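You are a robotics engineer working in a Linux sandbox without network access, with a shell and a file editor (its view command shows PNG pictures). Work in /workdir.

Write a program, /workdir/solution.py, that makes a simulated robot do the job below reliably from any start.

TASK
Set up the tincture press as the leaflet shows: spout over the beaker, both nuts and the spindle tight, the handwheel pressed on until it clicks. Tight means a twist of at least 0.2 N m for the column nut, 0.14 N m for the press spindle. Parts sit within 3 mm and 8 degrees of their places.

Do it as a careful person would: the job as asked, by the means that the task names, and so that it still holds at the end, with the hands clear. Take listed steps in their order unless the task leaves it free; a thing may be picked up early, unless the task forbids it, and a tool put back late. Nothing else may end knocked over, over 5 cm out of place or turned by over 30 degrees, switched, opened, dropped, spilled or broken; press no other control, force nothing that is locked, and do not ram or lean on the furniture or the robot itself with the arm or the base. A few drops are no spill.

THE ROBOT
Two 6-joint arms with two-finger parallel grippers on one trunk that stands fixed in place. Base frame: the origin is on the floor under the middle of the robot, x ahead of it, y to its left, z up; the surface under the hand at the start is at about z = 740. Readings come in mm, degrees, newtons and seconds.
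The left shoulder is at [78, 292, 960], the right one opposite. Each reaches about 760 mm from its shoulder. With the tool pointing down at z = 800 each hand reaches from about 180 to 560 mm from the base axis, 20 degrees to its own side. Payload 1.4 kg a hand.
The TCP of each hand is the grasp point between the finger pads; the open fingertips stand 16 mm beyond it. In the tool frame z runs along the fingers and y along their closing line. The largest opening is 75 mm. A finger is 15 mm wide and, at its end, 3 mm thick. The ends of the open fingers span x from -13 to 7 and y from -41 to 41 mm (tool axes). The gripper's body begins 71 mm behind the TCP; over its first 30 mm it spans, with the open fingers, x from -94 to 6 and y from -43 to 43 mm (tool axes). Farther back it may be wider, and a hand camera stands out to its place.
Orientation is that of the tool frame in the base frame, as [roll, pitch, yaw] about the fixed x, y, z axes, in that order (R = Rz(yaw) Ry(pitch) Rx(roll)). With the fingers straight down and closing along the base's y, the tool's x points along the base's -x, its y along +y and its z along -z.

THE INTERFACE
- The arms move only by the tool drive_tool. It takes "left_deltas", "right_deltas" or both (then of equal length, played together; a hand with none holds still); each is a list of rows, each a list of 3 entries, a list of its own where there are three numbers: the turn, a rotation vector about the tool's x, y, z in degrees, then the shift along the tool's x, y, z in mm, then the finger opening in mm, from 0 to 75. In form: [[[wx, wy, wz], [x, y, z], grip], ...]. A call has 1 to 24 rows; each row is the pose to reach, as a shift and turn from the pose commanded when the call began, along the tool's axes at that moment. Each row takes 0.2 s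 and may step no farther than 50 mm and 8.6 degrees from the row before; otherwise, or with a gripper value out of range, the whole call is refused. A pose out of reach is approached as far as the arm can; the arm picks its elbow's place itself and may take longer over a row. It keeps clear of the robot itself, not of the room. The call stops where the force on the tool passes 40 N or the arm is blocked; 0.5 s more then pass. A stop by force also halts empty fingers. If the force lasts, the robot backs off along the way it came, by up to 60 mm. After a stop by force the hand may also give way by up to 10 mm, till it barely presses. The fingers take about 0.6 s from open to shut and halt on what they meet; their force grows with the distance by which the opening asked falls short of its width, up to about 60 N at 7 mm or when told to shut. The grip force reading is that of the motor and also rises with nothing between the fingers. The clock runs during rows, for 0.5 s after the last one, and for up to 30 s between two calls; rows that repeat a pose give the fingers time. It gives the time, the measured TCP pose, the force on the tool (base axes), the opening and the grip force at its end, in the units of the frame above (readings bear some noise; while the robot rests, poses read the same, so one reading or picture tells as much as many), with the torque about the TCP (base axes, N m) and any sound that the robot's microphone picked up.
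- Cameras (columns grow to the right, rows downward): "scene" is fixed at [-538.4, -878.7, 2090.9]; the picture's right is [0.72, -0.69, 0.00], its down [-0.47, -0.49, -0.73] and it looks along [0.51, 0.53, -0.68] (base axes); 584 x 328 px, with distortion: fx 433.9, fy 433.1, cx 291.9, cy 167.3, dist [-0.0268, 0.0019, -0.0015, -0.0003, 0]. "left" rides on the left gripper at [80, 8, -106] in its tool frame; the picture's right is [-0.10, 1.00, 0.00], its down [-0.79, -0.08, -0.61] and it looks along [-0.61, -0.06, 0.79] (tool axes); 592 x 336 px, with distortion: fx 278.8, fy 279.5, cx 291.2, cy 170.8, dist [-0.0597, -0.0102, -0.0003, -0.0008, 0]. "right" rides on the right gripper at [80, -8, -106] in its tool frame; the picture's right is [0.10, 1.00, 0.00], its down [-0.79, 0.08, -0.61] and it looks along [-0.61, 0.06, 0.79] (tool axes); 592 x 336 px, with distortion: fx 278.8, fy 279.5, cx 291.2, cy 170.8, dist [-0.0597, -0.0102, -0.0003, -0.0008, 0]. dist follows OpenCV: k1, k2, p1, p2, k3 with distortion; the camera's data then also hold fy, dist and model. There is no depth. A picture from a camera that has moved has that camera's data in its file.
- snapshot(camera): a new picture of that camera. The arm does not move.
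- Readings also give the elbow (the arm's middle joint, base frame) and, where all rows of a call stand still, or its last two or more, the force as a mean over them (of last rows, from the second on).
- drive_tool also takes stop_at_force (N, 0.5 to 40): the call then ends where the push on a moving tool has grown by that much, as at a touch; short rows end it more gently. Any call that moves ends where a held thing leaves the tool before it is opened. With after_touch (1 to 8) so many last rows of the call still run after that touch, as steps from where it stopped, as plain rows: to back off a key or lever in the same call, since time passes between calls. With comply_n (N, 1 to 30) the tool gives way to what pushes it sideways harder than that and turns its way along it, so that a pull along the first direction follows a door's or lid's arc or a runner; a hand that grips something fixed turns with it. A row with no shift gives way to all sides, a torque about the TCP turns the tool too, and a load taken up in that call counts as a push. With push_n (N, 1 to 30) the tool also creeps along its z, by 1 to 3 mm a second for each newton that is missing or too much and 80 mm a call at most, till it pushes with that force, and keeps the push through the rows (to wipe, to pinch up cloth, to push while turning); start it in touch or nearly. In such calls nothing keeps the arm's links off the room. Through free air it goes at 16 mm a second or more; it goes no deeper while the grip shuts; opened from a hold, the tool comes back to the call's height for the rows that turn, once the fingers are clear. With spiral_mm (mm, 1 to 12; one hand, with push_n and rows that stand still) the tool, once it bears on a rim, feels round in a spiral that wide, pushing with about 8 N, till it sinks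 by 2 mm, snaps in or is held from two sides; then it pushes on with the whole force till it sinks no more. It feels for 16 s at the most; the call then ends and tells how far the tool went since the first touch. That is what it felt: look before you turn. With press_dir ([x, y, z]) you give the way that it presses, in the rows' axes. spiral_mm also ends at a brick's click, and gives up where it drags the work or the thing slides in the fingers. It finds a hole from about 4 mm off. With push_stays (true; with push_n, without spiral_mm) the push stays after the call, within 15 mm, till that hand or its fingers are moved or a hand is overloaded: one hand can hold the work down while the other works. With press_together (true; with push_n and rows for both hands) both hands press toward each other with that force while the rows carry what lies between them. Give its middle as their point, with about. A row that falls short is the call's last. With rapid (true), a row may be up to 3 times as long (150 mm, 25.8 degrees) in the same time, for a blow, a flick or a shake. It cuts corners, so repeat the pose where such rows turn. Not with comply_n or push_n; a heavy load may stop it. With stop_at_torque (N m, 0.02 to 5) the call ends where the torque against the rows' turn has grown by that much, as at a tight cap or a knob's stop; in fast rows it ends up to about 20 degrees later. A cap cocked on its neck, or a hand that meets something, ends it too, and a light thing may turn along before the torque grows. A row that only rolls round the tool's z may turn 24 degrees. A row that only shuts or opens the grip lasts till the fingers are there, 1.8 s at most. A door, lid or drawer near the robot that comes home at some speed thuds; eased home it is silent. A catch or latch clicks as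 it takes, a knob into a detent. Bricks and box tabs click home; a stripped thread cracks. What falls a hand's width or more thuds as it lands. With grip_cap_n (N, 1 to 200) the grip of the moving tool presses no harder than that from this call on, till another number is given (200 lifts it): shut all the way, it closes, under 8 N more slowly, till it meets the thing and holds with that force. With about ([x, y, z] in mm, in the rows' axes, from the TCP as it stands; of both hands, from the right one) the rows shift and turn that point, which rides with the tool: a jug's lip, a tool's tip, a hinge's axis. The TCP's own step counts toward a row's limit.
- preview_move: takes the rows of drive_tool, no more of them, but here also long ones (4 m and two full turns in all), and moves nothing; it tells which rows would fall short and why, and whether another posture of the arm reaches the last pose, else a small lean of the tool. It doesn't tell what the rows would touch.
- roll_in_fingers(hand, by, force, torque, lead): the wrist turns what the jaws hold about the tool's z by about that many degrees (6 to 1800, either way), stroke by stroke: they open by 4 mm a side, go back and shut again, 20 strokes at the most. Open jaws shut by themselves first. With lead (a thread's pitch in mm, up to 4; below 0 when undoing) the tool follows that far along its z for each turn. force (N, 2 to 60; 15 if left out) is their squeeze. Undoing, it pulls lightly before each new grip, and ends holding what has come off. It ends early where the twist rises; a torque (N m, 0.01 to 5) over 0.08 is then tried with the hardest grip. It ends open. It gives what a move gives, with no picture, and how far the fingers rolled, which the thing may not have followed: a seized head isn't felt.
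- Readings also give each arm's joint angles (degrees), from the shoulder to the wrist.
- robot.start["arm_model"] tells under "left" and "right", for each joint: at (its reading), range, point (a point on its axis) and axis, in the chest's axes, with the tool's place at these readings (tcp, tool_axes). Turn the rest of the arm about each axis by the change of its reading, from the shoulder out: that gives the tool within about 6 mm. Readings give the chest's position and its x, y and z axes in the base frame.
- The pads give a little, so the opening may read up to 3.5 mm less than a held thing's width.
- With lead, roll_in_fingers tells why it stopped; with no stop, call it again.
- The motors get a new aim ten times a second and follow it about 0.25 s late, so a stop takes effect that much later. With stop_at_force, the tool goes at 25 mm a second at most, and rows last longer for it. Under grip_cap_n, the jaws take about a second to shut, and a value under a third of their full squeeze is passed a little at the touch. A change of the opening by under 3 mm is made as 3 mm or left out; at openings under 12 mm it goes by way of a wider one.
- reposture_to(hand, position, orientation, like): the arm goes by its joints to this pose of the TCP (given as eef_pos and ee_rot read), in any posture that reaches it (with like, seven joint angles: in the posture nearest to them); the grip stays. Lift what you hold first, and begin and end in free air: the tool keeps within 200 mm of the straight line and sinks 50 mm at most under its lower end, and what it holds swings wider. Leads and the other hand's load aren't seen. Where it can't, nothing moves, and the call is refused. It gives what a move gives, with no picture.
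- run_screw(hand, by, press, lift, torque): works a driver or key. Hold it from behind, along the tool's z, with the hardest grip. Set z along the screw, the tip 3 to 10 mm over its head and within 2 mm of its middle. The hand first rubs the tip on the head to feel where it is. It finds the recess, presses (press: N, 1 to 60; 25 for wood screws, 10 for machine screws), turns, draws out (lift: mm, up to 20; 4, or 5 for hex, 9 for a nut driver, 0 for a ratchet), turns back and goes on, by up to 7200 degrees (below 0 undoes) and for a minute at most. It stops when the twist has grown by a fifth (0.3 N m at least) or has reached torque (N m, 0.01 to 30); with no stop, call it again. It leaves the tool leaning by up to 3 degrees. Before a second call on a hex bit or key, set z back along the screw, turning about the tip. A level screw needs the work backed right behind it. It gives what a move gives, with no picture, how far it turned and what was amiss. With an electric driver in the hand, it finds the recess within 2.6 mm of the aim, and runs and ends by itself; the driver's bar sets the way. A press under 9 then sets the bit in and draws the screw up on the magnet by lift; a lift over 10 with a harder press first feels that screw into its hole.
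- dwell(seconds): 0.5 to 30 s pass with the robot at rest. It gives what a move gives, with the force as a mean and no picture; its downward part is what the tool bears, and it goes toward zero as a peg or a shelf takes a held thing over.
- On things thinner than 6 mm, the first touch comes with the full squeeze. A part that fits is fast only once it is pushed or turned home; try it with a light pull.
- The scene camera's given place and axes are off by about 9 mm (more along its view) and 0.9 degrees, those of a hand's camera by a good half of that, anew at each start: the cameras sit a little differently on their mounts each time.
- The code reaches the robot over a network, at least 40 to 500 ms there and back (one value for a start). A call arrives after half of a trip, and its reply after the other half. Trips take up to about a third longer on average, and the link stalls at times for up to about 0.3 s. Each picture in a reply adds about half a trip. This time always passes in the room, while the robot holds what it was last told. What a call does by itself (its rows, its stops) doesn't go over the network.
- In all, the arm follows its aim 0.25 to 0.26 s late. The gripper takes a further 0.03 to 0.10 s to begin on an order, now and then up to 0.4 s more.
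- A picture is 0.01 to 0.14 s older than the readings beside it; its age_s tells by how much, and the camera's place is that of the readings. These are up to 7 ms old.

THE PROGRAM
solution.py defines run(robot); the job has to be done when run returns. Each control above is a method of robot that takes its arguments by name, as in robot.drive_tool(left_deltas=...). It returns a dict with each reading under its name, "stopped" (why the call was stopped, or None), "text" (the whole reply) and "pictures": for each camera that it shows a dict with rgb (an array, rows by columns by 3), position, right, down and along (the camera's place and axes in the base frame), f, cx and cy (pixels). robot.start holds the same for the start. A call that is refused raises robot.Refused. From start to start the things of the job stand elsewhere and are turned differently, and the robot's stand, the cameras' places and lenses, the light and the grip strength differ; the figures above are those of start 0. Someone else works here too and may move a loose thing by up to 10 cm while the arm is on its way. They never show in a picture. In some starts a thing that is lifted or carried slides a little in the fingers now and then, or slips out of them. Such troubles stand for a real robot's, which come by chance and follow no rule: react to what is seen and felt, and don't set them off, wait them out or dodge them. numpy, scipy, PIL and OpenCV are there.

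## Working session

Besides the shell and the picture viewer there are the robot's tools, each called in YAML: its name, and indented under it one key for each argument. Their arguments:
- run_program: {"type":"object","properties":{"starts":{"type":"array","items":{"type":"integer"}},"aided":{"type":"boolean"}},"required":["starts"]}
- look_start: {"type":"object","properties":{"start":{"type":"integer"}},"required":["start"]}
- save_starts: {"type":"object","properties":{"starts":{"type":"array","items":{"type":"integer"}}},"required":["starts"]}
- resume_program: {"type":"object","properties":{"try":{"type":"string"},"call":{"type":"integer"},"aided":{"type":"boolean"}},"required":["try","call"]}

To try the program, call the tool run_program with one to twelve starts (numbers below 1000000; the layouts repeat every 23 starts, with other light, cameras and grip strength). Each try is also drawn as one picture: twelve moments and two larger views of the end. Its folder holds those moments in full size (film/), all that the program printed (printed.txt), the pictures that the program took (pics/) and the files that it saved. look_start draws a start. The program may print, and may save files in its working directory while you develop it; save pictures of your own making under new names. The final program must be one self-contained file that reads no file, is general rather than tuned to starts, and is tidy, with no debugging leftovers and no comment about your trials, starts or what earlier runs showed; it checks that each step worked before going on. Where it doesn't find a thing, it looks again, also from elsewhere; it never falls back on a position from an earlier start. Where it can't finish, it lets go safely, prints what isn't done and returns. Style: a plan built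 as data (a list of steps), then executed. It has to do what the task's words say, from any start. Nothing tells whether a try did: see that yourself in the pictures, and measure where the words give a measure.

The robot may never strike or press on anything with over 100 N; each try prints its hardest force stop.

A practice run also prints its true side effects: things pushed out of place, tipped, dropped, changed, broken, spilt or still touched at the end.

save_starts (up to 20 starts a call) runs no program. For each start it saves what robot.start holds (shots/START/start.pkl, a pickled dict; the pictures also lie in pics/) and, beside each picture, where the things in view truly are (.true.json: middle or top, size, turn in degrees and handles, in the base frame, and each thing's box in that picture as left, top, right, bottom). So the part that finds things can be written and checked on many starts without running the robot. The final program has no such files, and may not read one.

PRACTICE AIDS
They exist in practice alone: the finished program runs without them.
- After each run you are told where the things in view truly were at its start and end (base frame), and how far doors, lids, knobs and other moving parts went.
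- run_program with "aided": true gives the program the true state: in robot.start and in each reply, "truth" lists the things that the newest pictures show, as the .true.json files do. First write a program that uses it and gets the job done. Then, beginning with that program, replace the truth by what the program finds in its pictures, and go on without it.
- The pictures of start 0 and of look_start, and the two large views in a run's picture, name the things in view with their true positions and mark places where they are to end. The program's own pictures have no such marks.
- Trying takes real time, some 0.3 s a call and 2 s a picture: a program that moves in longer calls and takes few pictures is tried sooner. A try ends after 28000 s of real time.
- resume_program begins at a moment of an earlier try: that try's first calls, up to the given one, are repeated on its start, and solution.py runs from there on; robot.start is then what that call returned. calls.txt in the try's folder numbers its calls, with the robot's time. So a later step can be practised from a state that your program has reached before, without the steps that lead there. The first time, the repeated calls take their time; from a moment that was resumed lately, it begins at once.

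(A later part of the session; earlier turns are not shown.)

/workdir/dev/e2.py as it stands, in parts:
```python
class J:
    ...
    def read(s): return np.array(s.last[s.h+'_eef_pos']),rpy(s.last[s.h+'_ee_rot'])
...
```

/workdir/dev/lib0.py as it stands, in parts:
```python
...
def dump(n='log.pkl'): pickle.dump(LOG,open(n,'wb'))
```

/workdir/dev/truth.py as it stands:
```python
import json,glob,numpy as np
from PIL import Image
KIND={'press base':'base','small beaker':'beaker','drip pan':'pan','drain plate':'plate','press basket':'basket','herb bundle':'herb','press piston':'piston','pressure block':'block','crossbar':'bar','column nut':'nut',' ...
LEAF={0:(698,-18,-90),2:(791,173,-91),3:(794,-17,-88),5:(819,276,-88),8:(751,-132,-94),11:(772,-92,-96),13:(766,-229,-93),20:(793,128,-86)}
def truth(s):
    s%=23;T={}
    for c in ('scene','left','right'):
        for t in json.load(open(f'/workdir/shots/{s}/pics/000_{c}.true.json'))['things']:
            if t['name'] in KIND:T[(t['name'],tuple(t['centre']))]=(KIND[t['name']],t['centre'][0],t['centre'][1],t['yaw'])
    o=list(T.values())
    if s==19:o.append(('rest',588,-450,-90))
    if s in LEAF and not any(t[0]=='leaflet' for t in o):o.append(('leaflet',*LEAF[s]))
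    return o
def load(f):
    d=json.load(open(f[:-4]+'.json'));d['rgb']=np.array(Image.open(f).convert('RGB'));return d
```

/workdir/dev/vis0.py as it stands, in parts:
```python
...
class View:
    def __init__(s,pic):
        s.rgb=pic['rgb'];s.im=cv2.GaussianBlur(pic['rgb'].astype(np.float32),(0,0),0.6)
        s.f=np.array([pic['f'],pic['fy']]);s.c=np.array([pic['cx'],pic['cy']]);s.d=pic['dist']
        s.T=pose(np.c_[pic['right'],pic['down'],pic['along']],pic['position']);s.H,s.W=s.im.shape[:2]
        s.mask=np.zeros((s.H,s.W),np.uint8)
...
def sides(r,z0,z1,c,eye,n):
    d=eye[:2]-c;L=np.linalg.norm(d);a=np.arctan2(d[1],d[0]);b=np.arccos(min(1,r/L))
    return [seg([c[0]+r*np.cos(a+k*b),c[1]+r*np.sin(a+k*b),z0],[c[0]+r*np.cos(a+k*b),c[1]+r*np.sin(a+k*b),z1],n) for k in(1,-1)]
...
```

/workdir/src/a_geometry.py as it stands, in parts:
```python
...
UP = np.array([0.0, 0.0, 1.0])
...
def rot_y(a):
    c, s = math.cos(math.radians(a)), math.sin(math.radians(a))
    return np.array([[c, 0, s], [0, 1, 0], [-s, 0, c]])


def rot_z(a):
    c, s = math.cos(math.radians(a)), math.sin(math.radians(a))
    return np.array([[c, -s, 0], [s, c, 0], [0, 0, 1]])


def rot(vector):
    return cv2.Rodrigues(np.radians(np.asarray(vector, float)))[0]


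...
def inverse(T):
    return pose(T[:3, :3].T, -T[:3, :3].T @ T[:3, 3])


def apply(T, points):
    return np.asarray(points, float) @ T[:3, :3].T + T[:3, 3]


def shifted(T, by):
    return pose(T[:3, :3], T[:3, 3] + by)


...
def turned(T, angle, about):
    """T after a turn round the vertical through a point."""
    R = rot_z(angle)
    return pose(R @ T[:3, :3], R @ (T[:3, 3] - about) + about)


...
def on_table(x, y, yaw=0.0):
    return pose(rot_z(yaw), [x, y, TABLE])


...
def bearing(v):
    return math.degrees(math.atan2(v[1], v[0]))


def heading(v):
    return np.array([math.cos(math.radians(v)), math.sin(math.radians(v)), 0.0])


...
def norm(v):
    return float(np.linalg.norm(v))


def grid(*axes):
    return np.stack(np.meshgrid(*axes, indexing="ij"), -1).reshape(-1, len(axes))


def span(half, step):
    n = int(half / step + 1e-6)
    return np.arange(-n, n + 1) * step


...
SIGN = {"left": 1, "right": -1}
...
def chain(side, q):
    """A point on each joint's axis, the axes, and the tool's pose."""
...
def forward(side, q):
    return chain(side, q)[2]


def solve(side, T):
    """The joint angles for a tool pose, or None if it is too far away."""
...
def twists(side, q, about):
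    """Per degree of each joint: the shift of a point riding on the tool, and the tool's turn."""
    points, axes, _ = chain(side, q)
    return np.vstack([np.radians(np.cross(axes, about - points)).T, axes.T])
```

View /workdir/tmp/a.png

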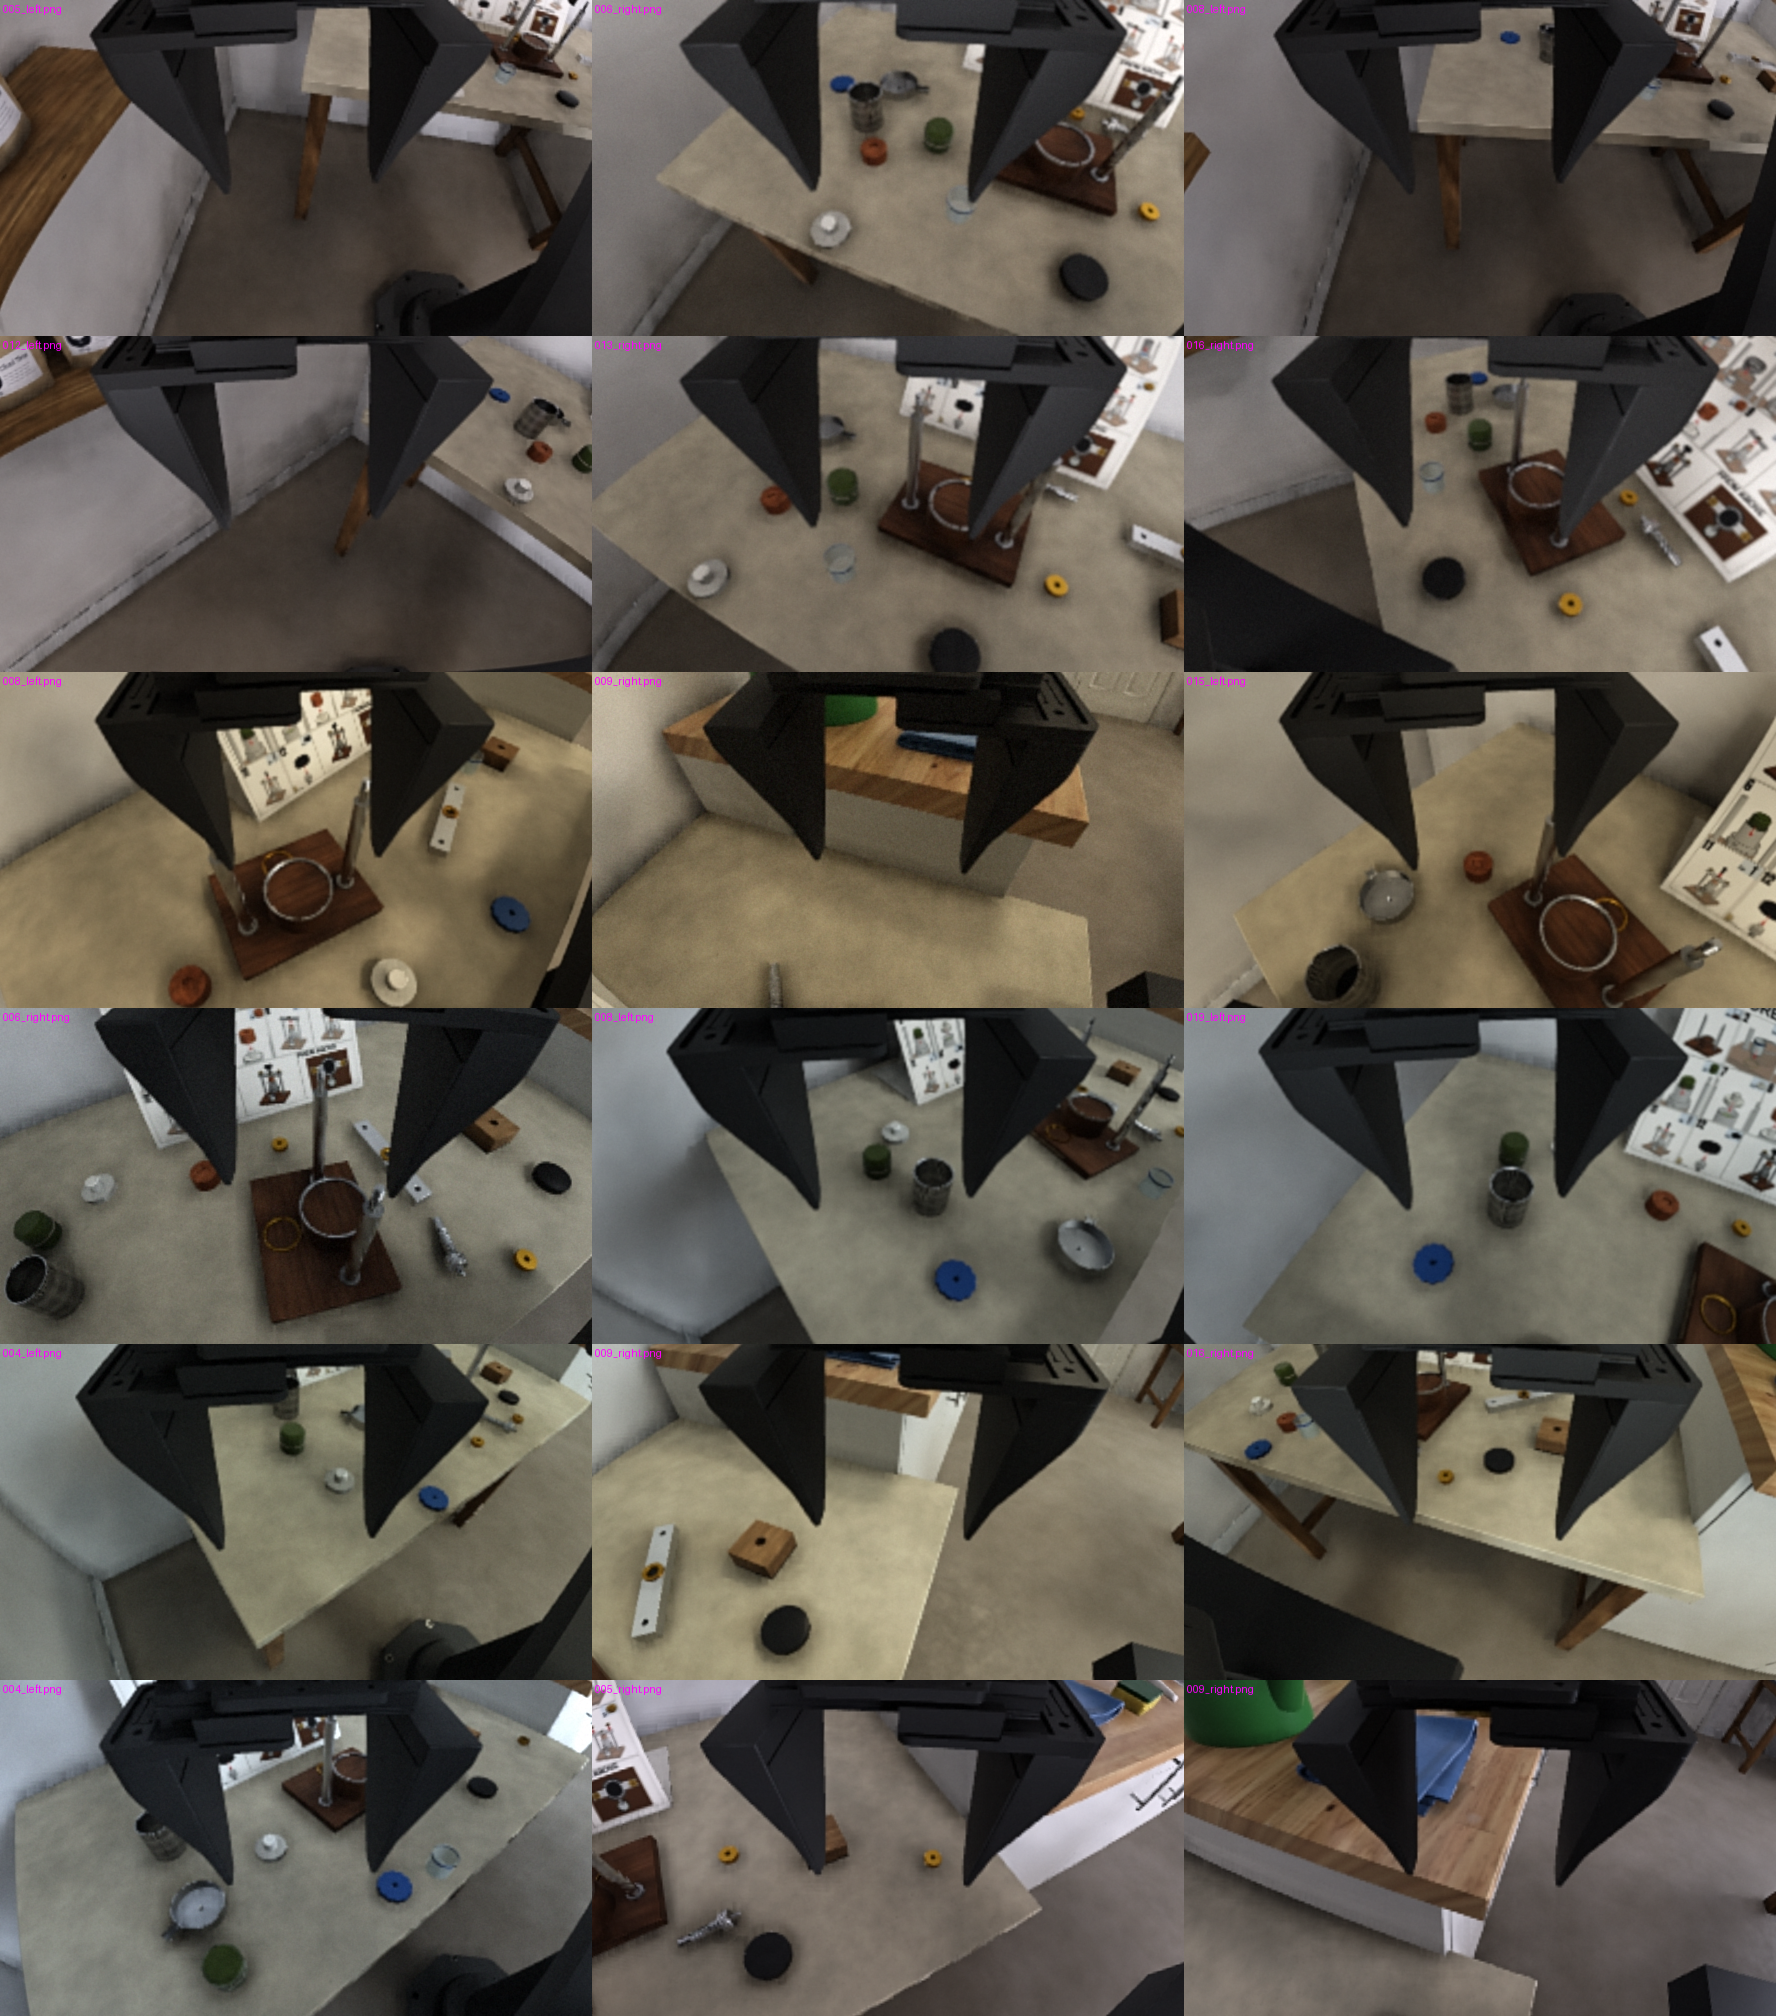

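```bash
cd /workdir && cat > src/b_shapes.py <<'E'


# ---------------------------------------------------------------- shapes of the parts

def circle(r, z, at, step):
    n = max(10, int(2 * math.pi * r / step))
    a = (np.arange(n) + 0.5) * 2 * math.pi / n
    return (np.c_[at[0] + r * np.cos(a), at[1] + r * np.sin(a), np.full(n, z)],
            np.c_[-np.sin(a), np.cos(a), np.zeros(n)])


def segment(a, b, step):
    a, b = np.asarray(a, float), np.asarray(b, float)
    n = max(2, int(norm(b - a) / step))
    return a + (b - a) * ((np.arange(n) + 0.5) / n)[:, None], np.tile((b - a) / norm(b - a), (n, 1))


@dataclass
class Drum:
    """A cylinder along the part's z. `shows` names its plain edges: top, bottom, sides."""
    r: float
    z0: float
    z1: float
    shows: str = "tbs"
    at: tuple = (0.0, 0.0)
    hollow: bool = False
    wire = False

    def edges(self, eye, step):
        found = [circle(self.r, z, self.at, step) for z, key in ((self.z1, "t"), (self.z0, "b")) if key in self.shows]
        if "s" in self.shows:
            away = eye[:2] - self.at
            half = math.degrees(math.acos(min(1.0, self.r / max(norm(away), 1e-6))))
            for angle in (bearing(away) - half, bearing(away) + half):
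                foot = np.r_[self.at, 0.0] + self.r * heading(angle)
                found.append(segment(foot + self.z0 * UP, foot + self.z1 * UP, step))
        return found

    def hides(self, points, rays, near):
        o = points[:, :2] - self.at
        a, b = (rays[:, :2] ** 2).sum(1), (o * rays[:, :2]).sum(1)
        disc = b * b - a * ((o * o).sum(1) - (self.r - 0.3) ** 2)
        root = np.sqrt(np.maximum(disc, 0))
        enter, leave = (-b - root) / a, (-b + root) / a
        za, zb = (self.z0 + 0.3 - points[:, 2]) / rays[:, 2], (self.z1 - 0.3 - points[:, 2]) / rays[:, 2]
        low, high = np.maximum(np.minimum(za, zb), near), np.minimum(np.maximum(za, zb), 1)
        if self.hollow:
            return (disc > 0) & (((enter > low) & (enter < high)) | ((leave > low) & (leave < high)))
        return (disc > 0) & (np.maximum(enter, low) < np.minimum(leave, high))

    def distance(self, points):
        radial = np.hypot(points[:, 0] - self.at[0], points[:, 1] - self.at[1]) - self.r
        axial = np.maximum(self.z0 - points[:, 2], points[:, 2] - self.z1)
        return np.hypot(np.maximum(radial, 0), np.maximum(axial, 0)) + np.minimum(np.maximum(radial, axial), 0)

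    def corners(self):
        return grid([self.at[0] - self.r, self.at[0] + self.r], [self.at[1] - self.r, self.at[1] + self.r],
                    [self.z0, self.z1])


@dataclass
class Box:
    low: tuple
    high: tuple
    shows: bool = True
    wire = False

    def edges(self, eye, step):
        pairs = itertools.combinations(self.corners(), 2) if self.shows else ()
        return [segment(a, b, step) for a, b in pairs if np.count_nonzero(a != b) == 1]

    def hides(self, points, rays, near):
        a, b = (np.add(self.low, 0.3) - points) / rays, (np.subtract(self.high, 0.3) - points) / rays
        return np.maximum(np.minimum(a, b).max(1), near) < np.minimum(np.maximum(a, b).min(1), 1)

    def distance(self, points):
        out = np.maximum(self.low - points, points - self.high)
        return np.linalg.norm(np.maximum(out, 0), axis=1) + np.minimum(out.max(1), 0)

    def corners(self):
        return grid(*zip(self.low, self.high))


@dataclass
class Ring:
    """A circle drawn on a part: the edge of a hole, or the middle of a thin wire."""
    r: float
    z: float
    at: tuple = (0.0, 0.0)
    wire: bool = False

    def edges(self, eye, step):
        return [circle(self.r, self.z, self.at, step)]


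class Shape:
    def __init__(self, *pieces, step=3.0):
        self.pieces, self.step = pieces, step
        self.solids = [p for p in pieces if not isinstance(p, Ring)]
        corners = np.vstack([p.corners() for p in self.solids])
        self.low, self.high = corners.min(0), corners.max(0)
        self.middle = (self.low + self.high) / 2
        self.radius = norm(self.high - self.low) / 2
        self.height = self.high[2]

    def outline(self, eye):
        """Points on the edges as seen from `eye`, their directions, and which are wires."""
        found = [(p, d, np.full(len(p), piece.wire)) for piece in self.pieces for p, d in piece.edges(eye, self.step)]
        return tuple(np.concatenate(column) for column in zip(*found))

    def hides(self, eye, points):
        rays = eye - points
        rays[np.abs(rays) < 1e-6] = 1e-6
        near = 1 / np.linalg.norm(rays, axis=1)
        return np.any([solid.hides(points, rays, near) for solid in self.solids], axis=0)

    def distance(self, points):
        return np.min([solid.distance(points) for solid in self.solids], axis=0)


PEDESTAL = (0.0, 22.0)
BEAKER_RING = (0.0, -45.5)
COLUMNS = ((72.0, 22.0), (-72.0, 22.0))
BOARD_TOP, PEDESTAL_TOP, COLUMN_TOP, STUD_TOP = 18.0, 64.0, 178.5, 205.0

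SHAPES = {
    "base": Shape(Box((-100, -78, 0), (100, 78, BOARD_TOP)), Drum(42, BOARD_TOP, PEDESTAL_TOP, "bs", PEDESTAL),
                  Ring(40.5, 65.6, PEDESTAL, True), Ring(23.1, 19.9, BEAKER_RING, True),
                  *[piece for at in COLUMNS for piece in (
                      Drum(12.4, BOARD_TOP, 23.7, "t", at), Drum(7.7, 26, COLUMN_TOP, "ts", at),
                      Drum(3.9, COLUMN_TOP, STUD_TOP, "ts", at))], step=4.0),
    "beaker": Shape(Drum(20, 0, 40, hollow=True), Ring(20, 36, wire=True)),
    "pan": Shape(Drum(38, 0, 22, "bs", hollow=True), Ring(37.4, 22, wire=True), Box((-6, -61.6, 10), (6, -38, 18))),
    "plate": Shape(Drum(26.3, 0, 10, "tb"), Ring(4, 10)),
    "basket": Shape(Drum(29, 0, 70, "bs", hollow=True), Ring(28.4, 70, wire=True)),
    "herb": Shape(Drum(23.7, 1, 47)),
    "piston": Shape(Drum(26.5, 0, 12), Drum(10.8, 12, 29.5, "ts")),
    "block": Shape(Drum(22, 0, 24), Ring(7.8, 24)),
    "bar": Shape(Box((-88, -15, 0), (88, 15, 17.8)), Drum(13.5, 17.8, 22, "t"),
                 Ring(4.2, 17.8, (72, 0)), Ring(4.2, 17.8, (-72, 0))),
    "nut": Shape(Drum(14, 4, 14), Drum(9, 0, 4, ""), Ring(3.8, 14), step=2.0),
    "spindle": Shape(Drum(6.5, 0, 58, "bs"), Drum(13, 58, 73), Drum(4, 73, 85, "ts"), step=2.0),
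    "wheel": Shape(Drum(29, 0, 18)),
    "rest": Shape(Box((-32, -32, 0), (32, 32, 34)), Ring(7, 34)),
}

# Straight edges of the left gripper's fingers with the jaws shut; the right one is its mirror image.
FINGER_EDGES = np.array([
    [-8.36, -0.12, 13.25, -43.27, -1.68, -27.13], [7.11, -2.64, 12.95, 6.61, -7.1, -9.8],
    [7.1, -8.47, -15.53, 6.92, -22.85, -49.58], [3.0, -24.25, -62.44, -10.0, -24.28, -62.4],
    [-7.64, 0.12, 12.42, -36.09, 1.47, -20.13], [7.04, 3.04, 13.08, 6.91, 6.75, -7.13],
    [7.08, 7.59, -12.45, 6.64, 20.31, -41.87], [5.44, 24.47, -50.0, 4.77, 25.06, -63.89]])
FINGER_DARK_SIDE = np.array([1, -1, -1, -1, -1, 1, 1, 1])
FINGER_HULLS = (
    [[7, 0, 16], [-8, 0, 16], [7, 3, 16], [7, 7, -10], [-29, 0, -10], [-29, 4, -10]],
    [[7, 7, -10], [7, 0, -10], [-29, 0, -10], [7, 24, -47], [6, 25, -66], [-60, 0, -47], [-30, 25, -66],
     [-60, 0, -66], [6, 0, -66]])


def gripper_hulls(side, opening):
    """Convex pieces of the gripper, in the tool's frame."""
    half = opening / 2
    hulls = [(np.array(hull, float) + [0, half, 0]) * [1, way, 1] for hull in FINGER_HULLS for way in (1, -1)]
    hulls.append(grid([-10, 7], [half - 33, half + 20], [-76, -65]) * [1, SIGN[side], 1])
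    hulls.append(grid([-60, 6], [-43, 43], [-100, -75]))
    return hulls
E
cat > src/c_vision.py <<'E'


# ---------------------------------------------------------------- pictures and model fitting

OFFSET_SPREAD = np.array([1.0, 1.0, 1.5, 1.5, 2.0, 4.0])
PLAY = np.array([0.15, 0.15, 0.25, 0.3, 0.3, 0.2])


def picture_pose(picture):
    return pose(np.c_[picture["right"], picture["down"], picture["along"]], picture["position"])


def screw_motion(x):
    return pose(rot(x[3:]), x[:3])


@dataclass(eq=False)
class Stance:
    """An arm at rest: its joints as read, and by how much they truly differ just now."""
    arm: object
    joints: np.ndarray
    opening: float
    play: np.ndarray = field(default_factory=lambda: np.zeros(6))

    def true_joints(self):
        return self.joints + self.arm.offset + self.play

    def tool(self):
        return forward(self.arm.side, self.true_joints())

    def hulls(self):
        """Convex pieces of the whole arm, in the base frame."""
        points, _, tool = chain(self.arm.side, self.true_joints())
        cube = grid(*[(-1.0, 1.0)] * 3)
        links = [np.vstack([a + cube * r, b + cube * r]) for a, b, r in zip(points[1:4], points[2:5], (42, 40, 36))]
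        own = gripper_hulls(self.arm.side, self.opening) + [grid([-94, 6], [-48, 48], [-170, -71]),
                                                            grid([0, 95], [-22, 22], [-130, -92])]
        return links, [apply(tool, hull) for hull in own]


@dataclass(eq=False)
class Thing:
    """A part. `local` is its pose on its parent: the table (None), another thing, or an arm."""
    kind: str
    local: np.ndarray
    parent: object = None
    spread: tuple = (6, 6, 0, 0, 0, 6)
    support: float = 0.0

    @property
    def shape(self):
        return SHAPES[self.kind]

    @property
    def pose(self):
        return self.local if self.parent is None else self.parent.pose @ self.local

    @property
    def position(self):
        return self.pose[:3, 3]

    @property
    def middle(self):
        return apply(self.pose, self.shape.middle)

    def attach(self, parent, spread):
        self.local = self.pose if parent is None else inverse(parent.pose) @ self.pose
        self.parent, self.spread = parent, spread


class View:
    """A picture from a hand's camera."""

    def __init__(self, picture, stance):
        self.stance, self.arm, self.rgb = stance, stance.arm, picture["rgb"]
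        self.image = cv2.GaussianBlur(self.rgb.astype(np.float32), (0, 0), 0.6)
        self.focal = np.array([picture["f"], picture.get("fy", picture["f"])])
        self.centre = np.array([picture["cx"], picture["cy"]])
        self.lens = picture.get("dist", [0.0] * 5)
        self.size = np.array(self.rgb.shape[1::-1])
        self.covered = np.zeros(self.rgb.shape[:2], np.uint8)
        self.edge_maps = {}

    def camera(self):
        return self.stance.tool() @ self.arm.mount

    def project(self, points):
        """Pixels of points given in the camera's frame."""
        z = np.maximum(points[..., 2], 1.0)
        x, y = points[..., 0] / z, points[..., 1] / z
        r = np.minimum(x * x + y * y, 2.4)
        k1, k2, p1, p2, k3 = self.lens
        gain = 1 + r * (k1 + r * (k2 + r * k3))
        return np.stack([x * gain + 2 * p1 * x * y + p2 * (r + 2 * x * x),
                         y * gain + p1 * (r + 2 * y * y) + 2 * p2 * x * y], -1) * self.focal + self.centre

    def pixels(self, points):
        return self.project(apply(inverse(self.camera()), points))

    def cover_robot(self, other=None):
        """Marks what the gripper and the arms hide."""
        self.covered[:] = 0
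        to_camera = inverse(self.camera())
        hulls = [apply(self.stance.tool(), hull) for hull in gripper_hulls(self.arm.side, self.stance.opening)]
        hulls += self.stance.hulls()[0][:1] + (sum(other.hulls(), []) if other else [])
        for hull in hulls:
            points = apply(to_camera, hull)
            if points[:, 2].max() > 10:
                points[:, 2] = np.maximum(points[:, 2], 10)
                corners = np.clip(self.project(points), -5000, 5000).round().astype(np.int32)
                cv2.fillConvexPoly(self.covered, cv2.convexHull(corners), 1)
        self.covered = cv2.dilate(self.covered, np.ones((7, 7), np.uint8))

    def index(self, uv):
        ij = np.clip(uv + 0.5, 0, self.size - 1).astype(int)
        return ij[..., 1], ij[..., 0]

    def shows(self, uv):
        return (uv > 3).all(-1) & (uv < self.size - 4).all(-1) & (self.covered[self.index(uv)] == 0)

    def sample(self, uv, image=None):
        image = self.image if image is None else image
        found = cv2.remap(image, uv.reshape(len(uv), -1, 2).astype(np.float32), None, cv2.INTER_LINEAR,
                          borderMode=cv2.BORDER_REPLICATE)
        return found.reshape(uv.shape[:-1] + image.shape[2:])

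    def linearise(self, to_camera, points, directions):
        """Pixels of edge points, the edges' normals, and how the pixels move with the points."""
        local = apply(to_camera, points)
        uv = self.project(local)
        moves = (self.project(local[:, None] + 0.05 * to_camera[:3, :3].T) - uv[:, None]) / 0.05
        along = np.einsum("nik,ni->nk", moves, directions)
        along /= np.linalg.norm(along, axis=1, keepdims=True) + 1e-9
        return uv, along[:, ::-1] * [1, -1], moves

    def find_edges(self, uv, normals, wire, reach):
        """How far along its normal each edge lies from where it is expected, and how clear it is."""
        steps = np.arange(-reach - 2, reach + 2.01, 0.5)
        along = normals[:, ::-1] * [1, -1]
        profile = self.sample(uv[:, None, None] + steps[:, None, None] * normals[:, None, None]
                              + np.array([-1.5, 0, 1.5])[:, None] * along[:, None, None]).mean(2)
        step_edge = np.linalg.norm(profile[:, 5:-3] - profile[:, 3:-5], axis=2)
        line = 0.6 * np.linalg.norm(profile[:, 4:-4] - (profile[:, 8:] + profile[:, :-8]) / 2, axis=2)
        strength, steps = np.where(wire[:, None], line, step_edge), steps[4:-4]
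        peak = np.zeros(strength.shape, bool)
        peak[:, 1:-1] = (strength[:, 1:-1] >= strength[:, :-2]) & (strength[:, 1:-1] > strength[:, 2:])
        best = np.clip((np.sqrt(strength) * peak * np.exp(-(steps / reach) ** 2)).argmax(1), 1, len(steps) - 2)
        rows = np.arange(len(best))
        a, b, c = strength[rows, best - 1], strength[rows, best], strength[rows, best + 1]
        shift = steps[best] + 0.25 * (a - c) / np.minimum(a - 2 * b + c, -1e-6) * peak[rows, best]
        return shift, np.clip((b / (3 + 0.05 * profile.mean((1, 2))) - 0.7) / 1.5, 0, 1) * peak[rows, best]

    def edge_score(self, uv, normals, blur):
        """How much the picture looks like an edge with that normal near those pixels, up to 1."""
        if blur not in self.edge_maps:
            smooth = cv2.GaussianBlur(self.image, (0, 0), 0.7)
            level = 8 * (2 + 0.04 * cv2.GaussianBlur(smooth.mean(2), (0, 0), 3))
            gx, gy = cv2.Sobel(smooth, -1, 1, 0), cv2.Sobel(smooth, -1, 0, 1)
            xx, xy, yy = ((a * b).sum(2) / level ** 2 for a, b in ((gx, gx), (gx, gy), (gy, gy)))
            power = [xx * c * c + 2 * xy * c * s + yy * s * s for c, s, _ in map(heading, np.arange(8) * 22.5)]
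            maps = np.array([p / (1 + p) for p in power], np.float32)
            maps = (maps - 0.8 * np.roll(maps, 4, 0)) * (self.covered == 0)
            maps = np.array([cv2.GaussianBlur(m, (0, 0), blur) for m in maps])
            maps[:, [0, -1]] = maps[:, :, [0, -1]] = 0
            self.edge_maps[blur] = (maps * 120).astype(np.int8)
        sector = np.round(np.arctan2(normals[..., 1], normals[..., 0]) * 8 / math.pi).astype(int) % 8
        return self.edge_maps[blur][(sector, *self.index(uv))] / np.float32(120)

    def outline(self, thing, others=()):
        """The edges of a thing that this view should show, in the thing's own frame."""
        camera, T = self.camera(), thing.pose
        eye = camera[:3, 3]
        points, directions, wire = thing.shape.outline(apply(inverse(T), eye))
        world = apply(T, points)
        local = apply(inverse(camera), world)
        seen = (local[:, 2] > 30) & self.shows(self.project(local))
        sight = thing.middle - eye
        for other in [thing] + [other for other in others if other is not thing]:
            to_other = other.middle - eye
            aside = norm(to_other - sight * np.clip(to_other @ sight / (sight @ sight), 0, 1))
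            if seen.any() and aside < thing.shape.radius + other.shape.radius:
                to_local = inverse(other.pose)
                seen[seen] = ~other.shape.hides(apply(to_local, eye), apply(to_local, world[seen]))
        return points[seen], directions[seen], wire[seen]


def find_mount(views, nominal):
    """Where the camera truly sits on the gripper, from the outline of the fingers."""
    side = views[0].arm.side
    mirror = [1, SIGN[side], 1]

    def finger_points(view):
        lines = [(line.reshape(2, 3) + [0, np.sign(line[4]) * view.stance.opening / 2, 0]) * mirror
                 for line in FINGER_EDGES]
        return (np.concatenate(c) for c in zip(*[segment(a, b, norm(b - a) / 14.5) for a, b in lines]))

    def mount(x):
        return pose(rot(x[3:]) @ nominal[:3, :3], nominal[:3, 3] + x[:3])

    shifts = grid(span(14, 1), span(10, 1), span(14, 1))
    score = np.zeros(len(shifts))
    for view in views[:3]:
        points, directions = (column[::2] for column in finger_points(view))
        normals = view.linearise(inverse(nominal), points, directions)[1]
        uv = view.project(apply(inverse(nominal), points - shifts[:, None]))
        grey = np.log(view.image.mean(2) + 15)
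        contrast = view.sample(uv + 2 * normals, grey) - view.sample(uv - 2 * normals, grey)
        score += np.clip(contrast * SIGN[side] * np.repeat(FINGER_DARK_SIDE, 7), -0.6, 0.6).mean(1)
    x = np.r_[shifts[score.argmax()], 0, 0, 0]
    prior = np.array([5, 4, 5, 0.3, 0.3, 0.3]) ** -2.0
    for reach in (4, 3, 2, 2, 2):
        H, b = np.diag(prior), -prior * x
        for view in views:
            points, directions = finger_points(view)
            uv, normals, moves = view.linearise(inverse(mount(x)), points, directions)
            shift, clear = view.find_edges(uv, normals, np.zeros(len(uv), bool), reach)
            slope = np.einsum("nik,nk->ni", moves, normals)
            J = -np.c_[slope, np.radians(np.cross(points - mount(x)[:3, 3], slope))]
            weight = clear * view.shows(uv) / (1 + (shift / (0.2 * reach)) ** 2) * 8 / len(views)
            H, b = H + J.T @ (J * weight[:, None]), b + J.T @ (weight * shift)
        x = x + np.linalg.solve(H, b)
    return mount(x)


def search(views, things, others, half, step, turns=(0.0,), lifts=(0.0,), blur=1.5):
    """Slides and turns things together over the table's plane to where their edges match best."""
    about = things[0].middle
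    shifts = grid(span(half, step), span(half, step), lifts)
    scores = np.zeros((len(turns), len(shifts)))
    for view in views:
        to_camera = inverse(view.camera())
        for thing in things:
            points, directions, _ = view.outline(thing, others)
            every = 1 + len(points) // 120
            for k, angle in enumerate(turns if len(points) else ()):
                T = turned(thing.pose, angle, about)
                uv, normals, moves = view.linearise(to_camera, apply(T, points[::every]), directions[::every] @ T[:3, :3].T)
                scores[k] += every * view.edge_score(uv + np.einsum("si,nik->snk", shifts, moves), normals, blur).sum(1)
    scores *= 1 - 0.1 * (shifts ** 2).sum(1) / half ** 2
    k, s = np.unravel_index(scores.argmax(), scores.shape)
    return shifted(turned(np.eye(4), turns[k], about), shifts[s])


def fit(views, things, others=(), reaches=(4, 3, 2, 2), calibrate=False):
    """Adjusts the things' poses and the arms' errors until the modelled edges lie on the pictures' edges."""
    holders = [thing.parent.stance for thing in things if hasattr(thing.parent, "stance")]
    stances = list(dict.fromkeys([view.stance for view in views] + holders))
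    arms = list(dict.fromkeys(stance.arm for stance in stances)) if calibrate else []
    blocks = {key: slice(6 * k, 6 * k + 6) for k, key in enumerate(stances + arms + list(things))}
    prior = np.zeros((6 * len(blocks),) * 2)
    x = np.zeros(len(prior))
    for key, block in blocks.items():
        if key in stances:
            prior[block, block], x[block] = np.diag(PLAY ** -2.0), key.play
        elif key in arms:
            prior[block, block], x[block] = np.diag(OFFSET_SPREAD ** -2.0), key.offset
        else:
            prior[block, block] = np.diag(np.maximum(key.spread, 1e-3) ** -2.0)
    outlines = [(view, thing, *view.outline(thing, others)) for view in views for thing in things]
    outlines = [entry for entry in outlines if len(entry[2]) >= 5]

    def influence(owner, about):
        """How each unknown shifts and turns `owner` at a point."""
        M = np.zeros((6, len(x)))
        if isinstance(owner, Thing):
            if owner in blocks:
                R = owner.pose[:3, :3]
                M[:, blocks[owner]] = np.block([[R, np.radians(np.cross(R.T, about - owner.middle)).T], [0 * R, R]])
            return M + influence(getattr(owner.parent, "stance", owner.parent), about)
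        for key in (owner, getattr(owner, "arm", None)):
            if key in blocks:
                M[:, blocks[key]] = twists(owner.arm.side, owner.true_joints(), about)
        return M

    for reach in reaches:
        H, b = prior.copy(), -prior @ x
        matched = {thing: np.array([0.0, 1e-6]) for thing in things}
        for view, thing, points, directions, wire in outlines:
            T, about = thing.pose, thing.middle
            world = apply(T, points)
            uv, normals, moves = view.linearise(inverse(view.camera()), world, directions @ T[:3, :3].T)
            shift, clear = view.find_edges(uv, normals, wire, reach)
            slope = np.einsum("nik,nk->ni", moves, normals)
            J = np.c_[slope, np.radians(np.cross(world - about, slope))]
            weight = clear / (1 + (shift / (0.3 * reach)) ** 2) * 2 / math.sqrt(1 + len(points) / 60)
            M = influence(thing, about) - influence(view.stance, about)
            H += M.T @ (J.T @ (J * weight[:, None])) @ M
            b += M.T @ (J.T @ (weight * shift))
            matched[thing] += [np.count_nonzero((clear > 0.2) & (np.abs(shift) < 1.2)), len(points)]
        step = np.linalg.solve(H, b)
        x += step
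        for key, block in blocks.items():
            if key in stances:
                key.play = x[block].copy()
            elif key in arms:
                key.offset = x[block].copy()
            else:
                key.local = key.local @ pose(p=key.shape.middle) @ screw_motion(step[block]) @ pose(p=-key.shape.middle)
                key.support = matched[key][0] / max(matched[key][1], 20)
E
cat > dev/off.py <<'E'
import sys,glob,pickle,time;sys.path.insert(0,'/workdir/dev')
for f in sorted(glob.glob('/workdir/src/[a-e]_*.py')): exec(compile(open(f).read(),f,'exec'))
from truth import truth,load
from PIL import Image
import vis0
np.set_printoptions(precision=2,suppress=True,linewidth=220)
class FakeArm:
    def __init__(s,side): s.side=side;s.offset=np.zeros(6);s.nominal=s.mount=vis0.mount(side)
    @property
    def pose(s): return s.stance.tool()
def survey_views(folder,n=13):
    arms={h:FakeArm(h) for h in SIGN};V=[]
    for f in sorted(glob.glob(folder+'/pics/*.png'))[:n]:
        h=f.split('_')[-1][:-4]
        if h=='scene':continue
        p=load(f);a=arms[h];V.append(View(p,Stance(a,solve(h,picture_pose(p)@inverse(a.nominal)),74.9)))
    for a in arms.values():a.mount=find_mount([v for v in V if v.arm is a],a.nominal)
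    for i,v in enumerate(V):v.cover_robot(V[i^1].stance)
    return arms,V
def true_things(s):
    o=[]
    for k,x,y,yaw in truth(s):
        if k=='leaflet':continue
        T=on_table(x,y,yaw)
        if k=='pan':T=T@pose(p=[0,11.6,0])
        if k=='spindle':T=pose(rot_z(yaw)@SPR,[x,y,751])@pose(p=[0,0,-42.5])
        o.append(Thing(k,T))
    return o
SPR=rot_y(83)
def overlay(v,things,S=2,others=None,gam=.7,cov=False):
    im=cv2.resize((255*(v.rgb/255.)**gam).astype(np.uint8),None,fx=S,fy=S,interpolation=cv2.INTER_CUBIC)
    if cov:
        for c in cv2.findContours(v.covered,cv2.RETR_LIST,cv2.CHAIN_APPROX_SIMPLE)[0]:cv2.polylines(im,[c*S],True,(255,255,0))
    for t in things:
        P,D,w=v.outline(t,things if others is None else others)
        if not len(P):continue
        T=t.pose;uv,n,m=v.linearise(inverse(v.camera()),apply(T,P),D@T[:3,:3].T);d,c=v.find_edges(uv,n,w,2)
        for p,ok in zip(uv,(c>.2)&(np.abs(d)<1.2)):cv2.circle(im,tuple(((p+.5)*S-.5).round().astype(int).tolist()),1,(0,255,0) if ok else (255,0,0),-1)
    return im[::-1,::-1]
def tile(ims,cols,out='tmp/a.png'):
    ims=list(ims)+[0*ims[0]]*(-len(ims)%cols);Image.fromarray(np.vstack([np.hstack(ims[i:i+cols]) for i in range(0,len(ims),cols)])).save(out)
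E
cat > tmp/t.py <<'E'
exec(open('dev/off.py').read())
def align(V,things):
    for a in {v.arm for v in V}:
        vs=[v for v in V if v.arm is a];data=[]
        for v in vs:
            for t in things:
                P,D,w=v.outline(t,things)
                if len(P)>5 and t.kind!='spindle':data.append((v,apply(t.pose,P[::3]),D[::3]@t.pose[:3,:3].T))
        G=grid(span(1.5,.75),[0],[0],span(3,1),span(4,1),span(7,1));sc=np.zeros(len(G))
        for v in vs:
            d=[x for x in data if x[0] is v]
            if not d:continue
            P=np.vstack([x[1] for x in d]);D=np.vstack([x[2] for x in d]);k=1+len(P)//80;P=P[::k];D=D[::k];uv,n,m=v.linearise(inverse(v.camera()),P,D)
            pts,ax,_=chain(a.side,v.stance.true_joints());Jp=-np.radians(np.cross(ax[None],P[:,None]-pts[None]));Ju=np.einsum('nji,nik->njk',Jp,m)
            sc+=k*v.edge_score(uv+np.einsum('sj,njk->snk',G,Ju),n,2.5).sum(1)
        a.offset=a.offset+G[sc.argmax()]
R={}
for s in (0,2,3,5,7,8,11,13,15,18,19,20):
    t0=time.time();arms,V=survey_views(f'runs/010_start{s}');t1=time.time();things=true_things(s)
    for t in things:t.spread=(.4,.4,0,0,0,.4)
    align(V,things);t2=time.time();ft=[t for t in things if t.kind!='spindle']
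    fit(V,ft,things,(6,5,4,3),True);fit(V,ft,things,(3,2,2),True)
    print(s,np.round([t1-t0,t2-t1,time.time()-t2],1),*[a.offset for a in arms.values()],*[(a.mount-a.nominal)[:3,3].round(1) for a in arms.values()],'play',np.std([v.stance.play for v in V],0))
    print('   ',' '.join(f'{t.kind}:{t.support:.2f}' for t in ft))
    R[s]=({h:(a.offset,a.mount) for h,a in arms.items()},[v.stance.play for v in V])
    if s==13:tile([overlay(V[i],things,cov=True) for i in (3,4,5,9)],2)
pickle.dump(R,open('tmp/cal.pkl','wb'))
E
python tmp/t.py
```

```text
0 [0.7 0.7 0.8] [-0.    0.52 -0.87  0.73  0.51 -2.22] [-0.82 -0.2  -0.36  0.08 -1.5   0.2 ] [ 3.8  2.6 -3.3] [ 3.8 -3.  -3.8] play [0.12 0.09 0.09 0.1  0.24 0.12]
    base:0.81 beaker:0.57 pan:0.53 plate:0.89 basket:0.69 herb:0.49 piston:0.82 block:0.83 bar:0.75 nut:0.96 nut:0.95 wheel:0.52 rest:0.93
2 [0.6 0.7 0.9] [ 0.25  1.49 -2.05  2.37  0.65 -1.89] [ 0.38 -1.07  0.7  -0.53  1.83  2.86] [ 2.1  2.6 -6.6] [-4.1 -0.8  4.4] play [0.31 0.11 0.19 0.24 0.25 0.27]
    base:0.74 beaker:0.42 pan:0.63 plate:0.72 basket:0.63 herb:0.58 piston:0.77 block:0.76 bar:0.69 nut:0.80 nut:0.84 wheel:0.51 rest:0.84
3 [0.6 0.7 0.9] [-1.59 -2.98  2.69 -3.57 -3.71 -8.71] [ 0.97  0.37 -0.98  1.08  2.34  0.1 ] [-7.9  2.3  5.6] [-1.4  2.2  0.3] play [0.18 0.16 0.22 0.2  0.33 0.15]
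    base:0.67 beaker:0.35 pan:0.44 plate:0.78 basket:0.82 herb:0.53 piston:0.79 block:0.80 bar:0.67 nut:0.66 nut:0.81 wheel:0.51 rest:0.92
5 [0.5 0.6 0.8] [ 0.1  -0.38 -0.2   0.19 -0.29 -0.88] [-0.35  1.65 -2.53  5.11 -0.54  3.84] [ 4.2  0.9 -8.3] [ 0.4 -1.4 -4.4] play [0.15 0.1  0.16 0.15 0.12 0.09]
    base:0.72 beaker:0.50 pan:0.71 plate:0.69 basket:0.76 herb:0.66 piston:0.71 block:0.71 bar:0.66 nut:0.55 nut:0.51 wheel:0.37 rest:0.49
7 [0.6 0.7 0.9] [-1.97  1.56 -2.79  4.74 -2.38 -5.35] [ 0.02  0.71 -1.4   1.23 -0.41 -1.29] [6.1 1.5 0.3] [-2.5 -1.8  5.2] play [0.12 0.08 0.17 0.2  0.24 0.14]
    base:0.71 beaker:0.40 pan:0.54 plate:0.71 basket:0.84 herb:0.41 piston:0.78 block:0.82 bar:0.63 nut:0.84 nut:0.85 wheel:0.50 rest:0.66
8 [0.6 0.7 0.9] [-1.13  1.55 -2.47  2.75 -1.1   3.02] [-1.12  0.2   0.17  0.6  -1.75  0.02] [-4.2  1.8  0.9] [-1.1  4.1 -6. ] play [0.24 0.17 0.14 0.27 0.29 0.17]
    base:0.69 beaker:0.27 pan:0.60 plate:0.89 basket:0.81 herb:0.54 piston:0.64 block:0.72 bar:0.58 nut:0.73 nut:0.84 wheel:0.46 rest:0.76
11 [0.6 0.6 0.8] [-0.87 -0.72  0.33 -0.21 -0.64 -1.16] [-0.9   0.21 -0.72  0.36 -2.5  -1.59] [-7.2 -3.1  7.4] [ 0.3 -2.1  0.5] play [0.17 0.06 0.11 0.21 0.33 0.1 ]
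    base:0.77 beaker:0.60 pan:0.60 plate:0.81 basket:0.81 herb:0.53 piston:0.66 block:0.88 bar:0.77 nut:0.92 nut:0.83 wheel:0.50 rest:0.92
13 [0.6 0.6 0.9] [-0.93 -1.37  1.23 -1.77 -1.61  0.85] [-0.92 -0.01 -0.59 -0.06 -1.93  0.89] [-1.1  0.5  0.8] [ 0.1  2.8 11.5] play [0.25 0.07 0.11 0.09 0.26 0.17]
    base:0.74 beaker:0.58 pan:0.54 plate:0.81 basket:0.82 herb:0.57 piston:0.75 block:0.85 bar:0.74 nut:0.86 nut:0.87 wheel:0.60 rest:0.90
15 [0.6 0.7 0.8] [ 0.39  1.34 -1.82  2.02  1.11 -3.81] [ 0.96  0.18 -0.29  0.77  1.84  0.16] [-6.3 -1.6  8.6] [0.2 1.1 0.6] play [0.15 0.1  0.23 0.11 0.45 0.16]
    base:0.73 beaker:0.48 pan:0.61 plate:0.73 basket:0.65 herb:0.54 piston:0.66 block:0.76 bar:0.68 nut:0.93 nut:0.78 wheel:0.42 rest:0.88
18 [0.5 0.7 0.8] [ 0.22 -2.48  2.72 -3.03  2.25  2.09] [-0.86 -0.26 -0.16 -0.53 -1.49  1.3 ] [-4.  -2.5  1.2] [-0.8 -4.1 -5.8] play [0.27 0.1  0.12 0.21 0.25 0.17]
    base:0.79 beaker:0.66 pan:0.64 plate:0.77 basket:0.85 herb:0.50 piston:0.82 block:0.82 bar:0.77 nut:0.84 nut:0.97 wheel:0.60 rest:0.88
19 [0.6 0.7 0.8] [ 0.28  2.94 -4.44  5.39  0.74  0.45] [ 0.1   1.46 -2.19  2.17  0.63  1.97] [ 1.1 -1.5 -1.7] [ 3.3 -2.   0. ] play [0.15 0.08 0.1  0.11 0.42 0.13]
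    base:0.82 beaker:0.52 pan:0.64 plate:0.85 basket:0.93 herb:0.67 piston:0.79 block:0.86 bar:0.79 nut:0.92 nut:0.89 wheel:0.56 rest:0.91
20 [0.5 0.6 0.8] [-0.25  0.26 -0.79  0.68 -0.48 -2.05] [ 0.71 -1.97  1.1  -2.03  2.51  1.21] [ 4.9 -4.7 -3.5] [ 2.7 -2.9  1.4] play [0.19 0.08 0.07 0.09 0.22 0.13]
    base:0.75 beaker:0.55 pan:0.57 plate:0.84 basket:0.85 herb:0.57 piston:0.86 block:0.87 bar:0.65 nut:0.83 nut:0.85 wheel:0.60 rest:0.93
```

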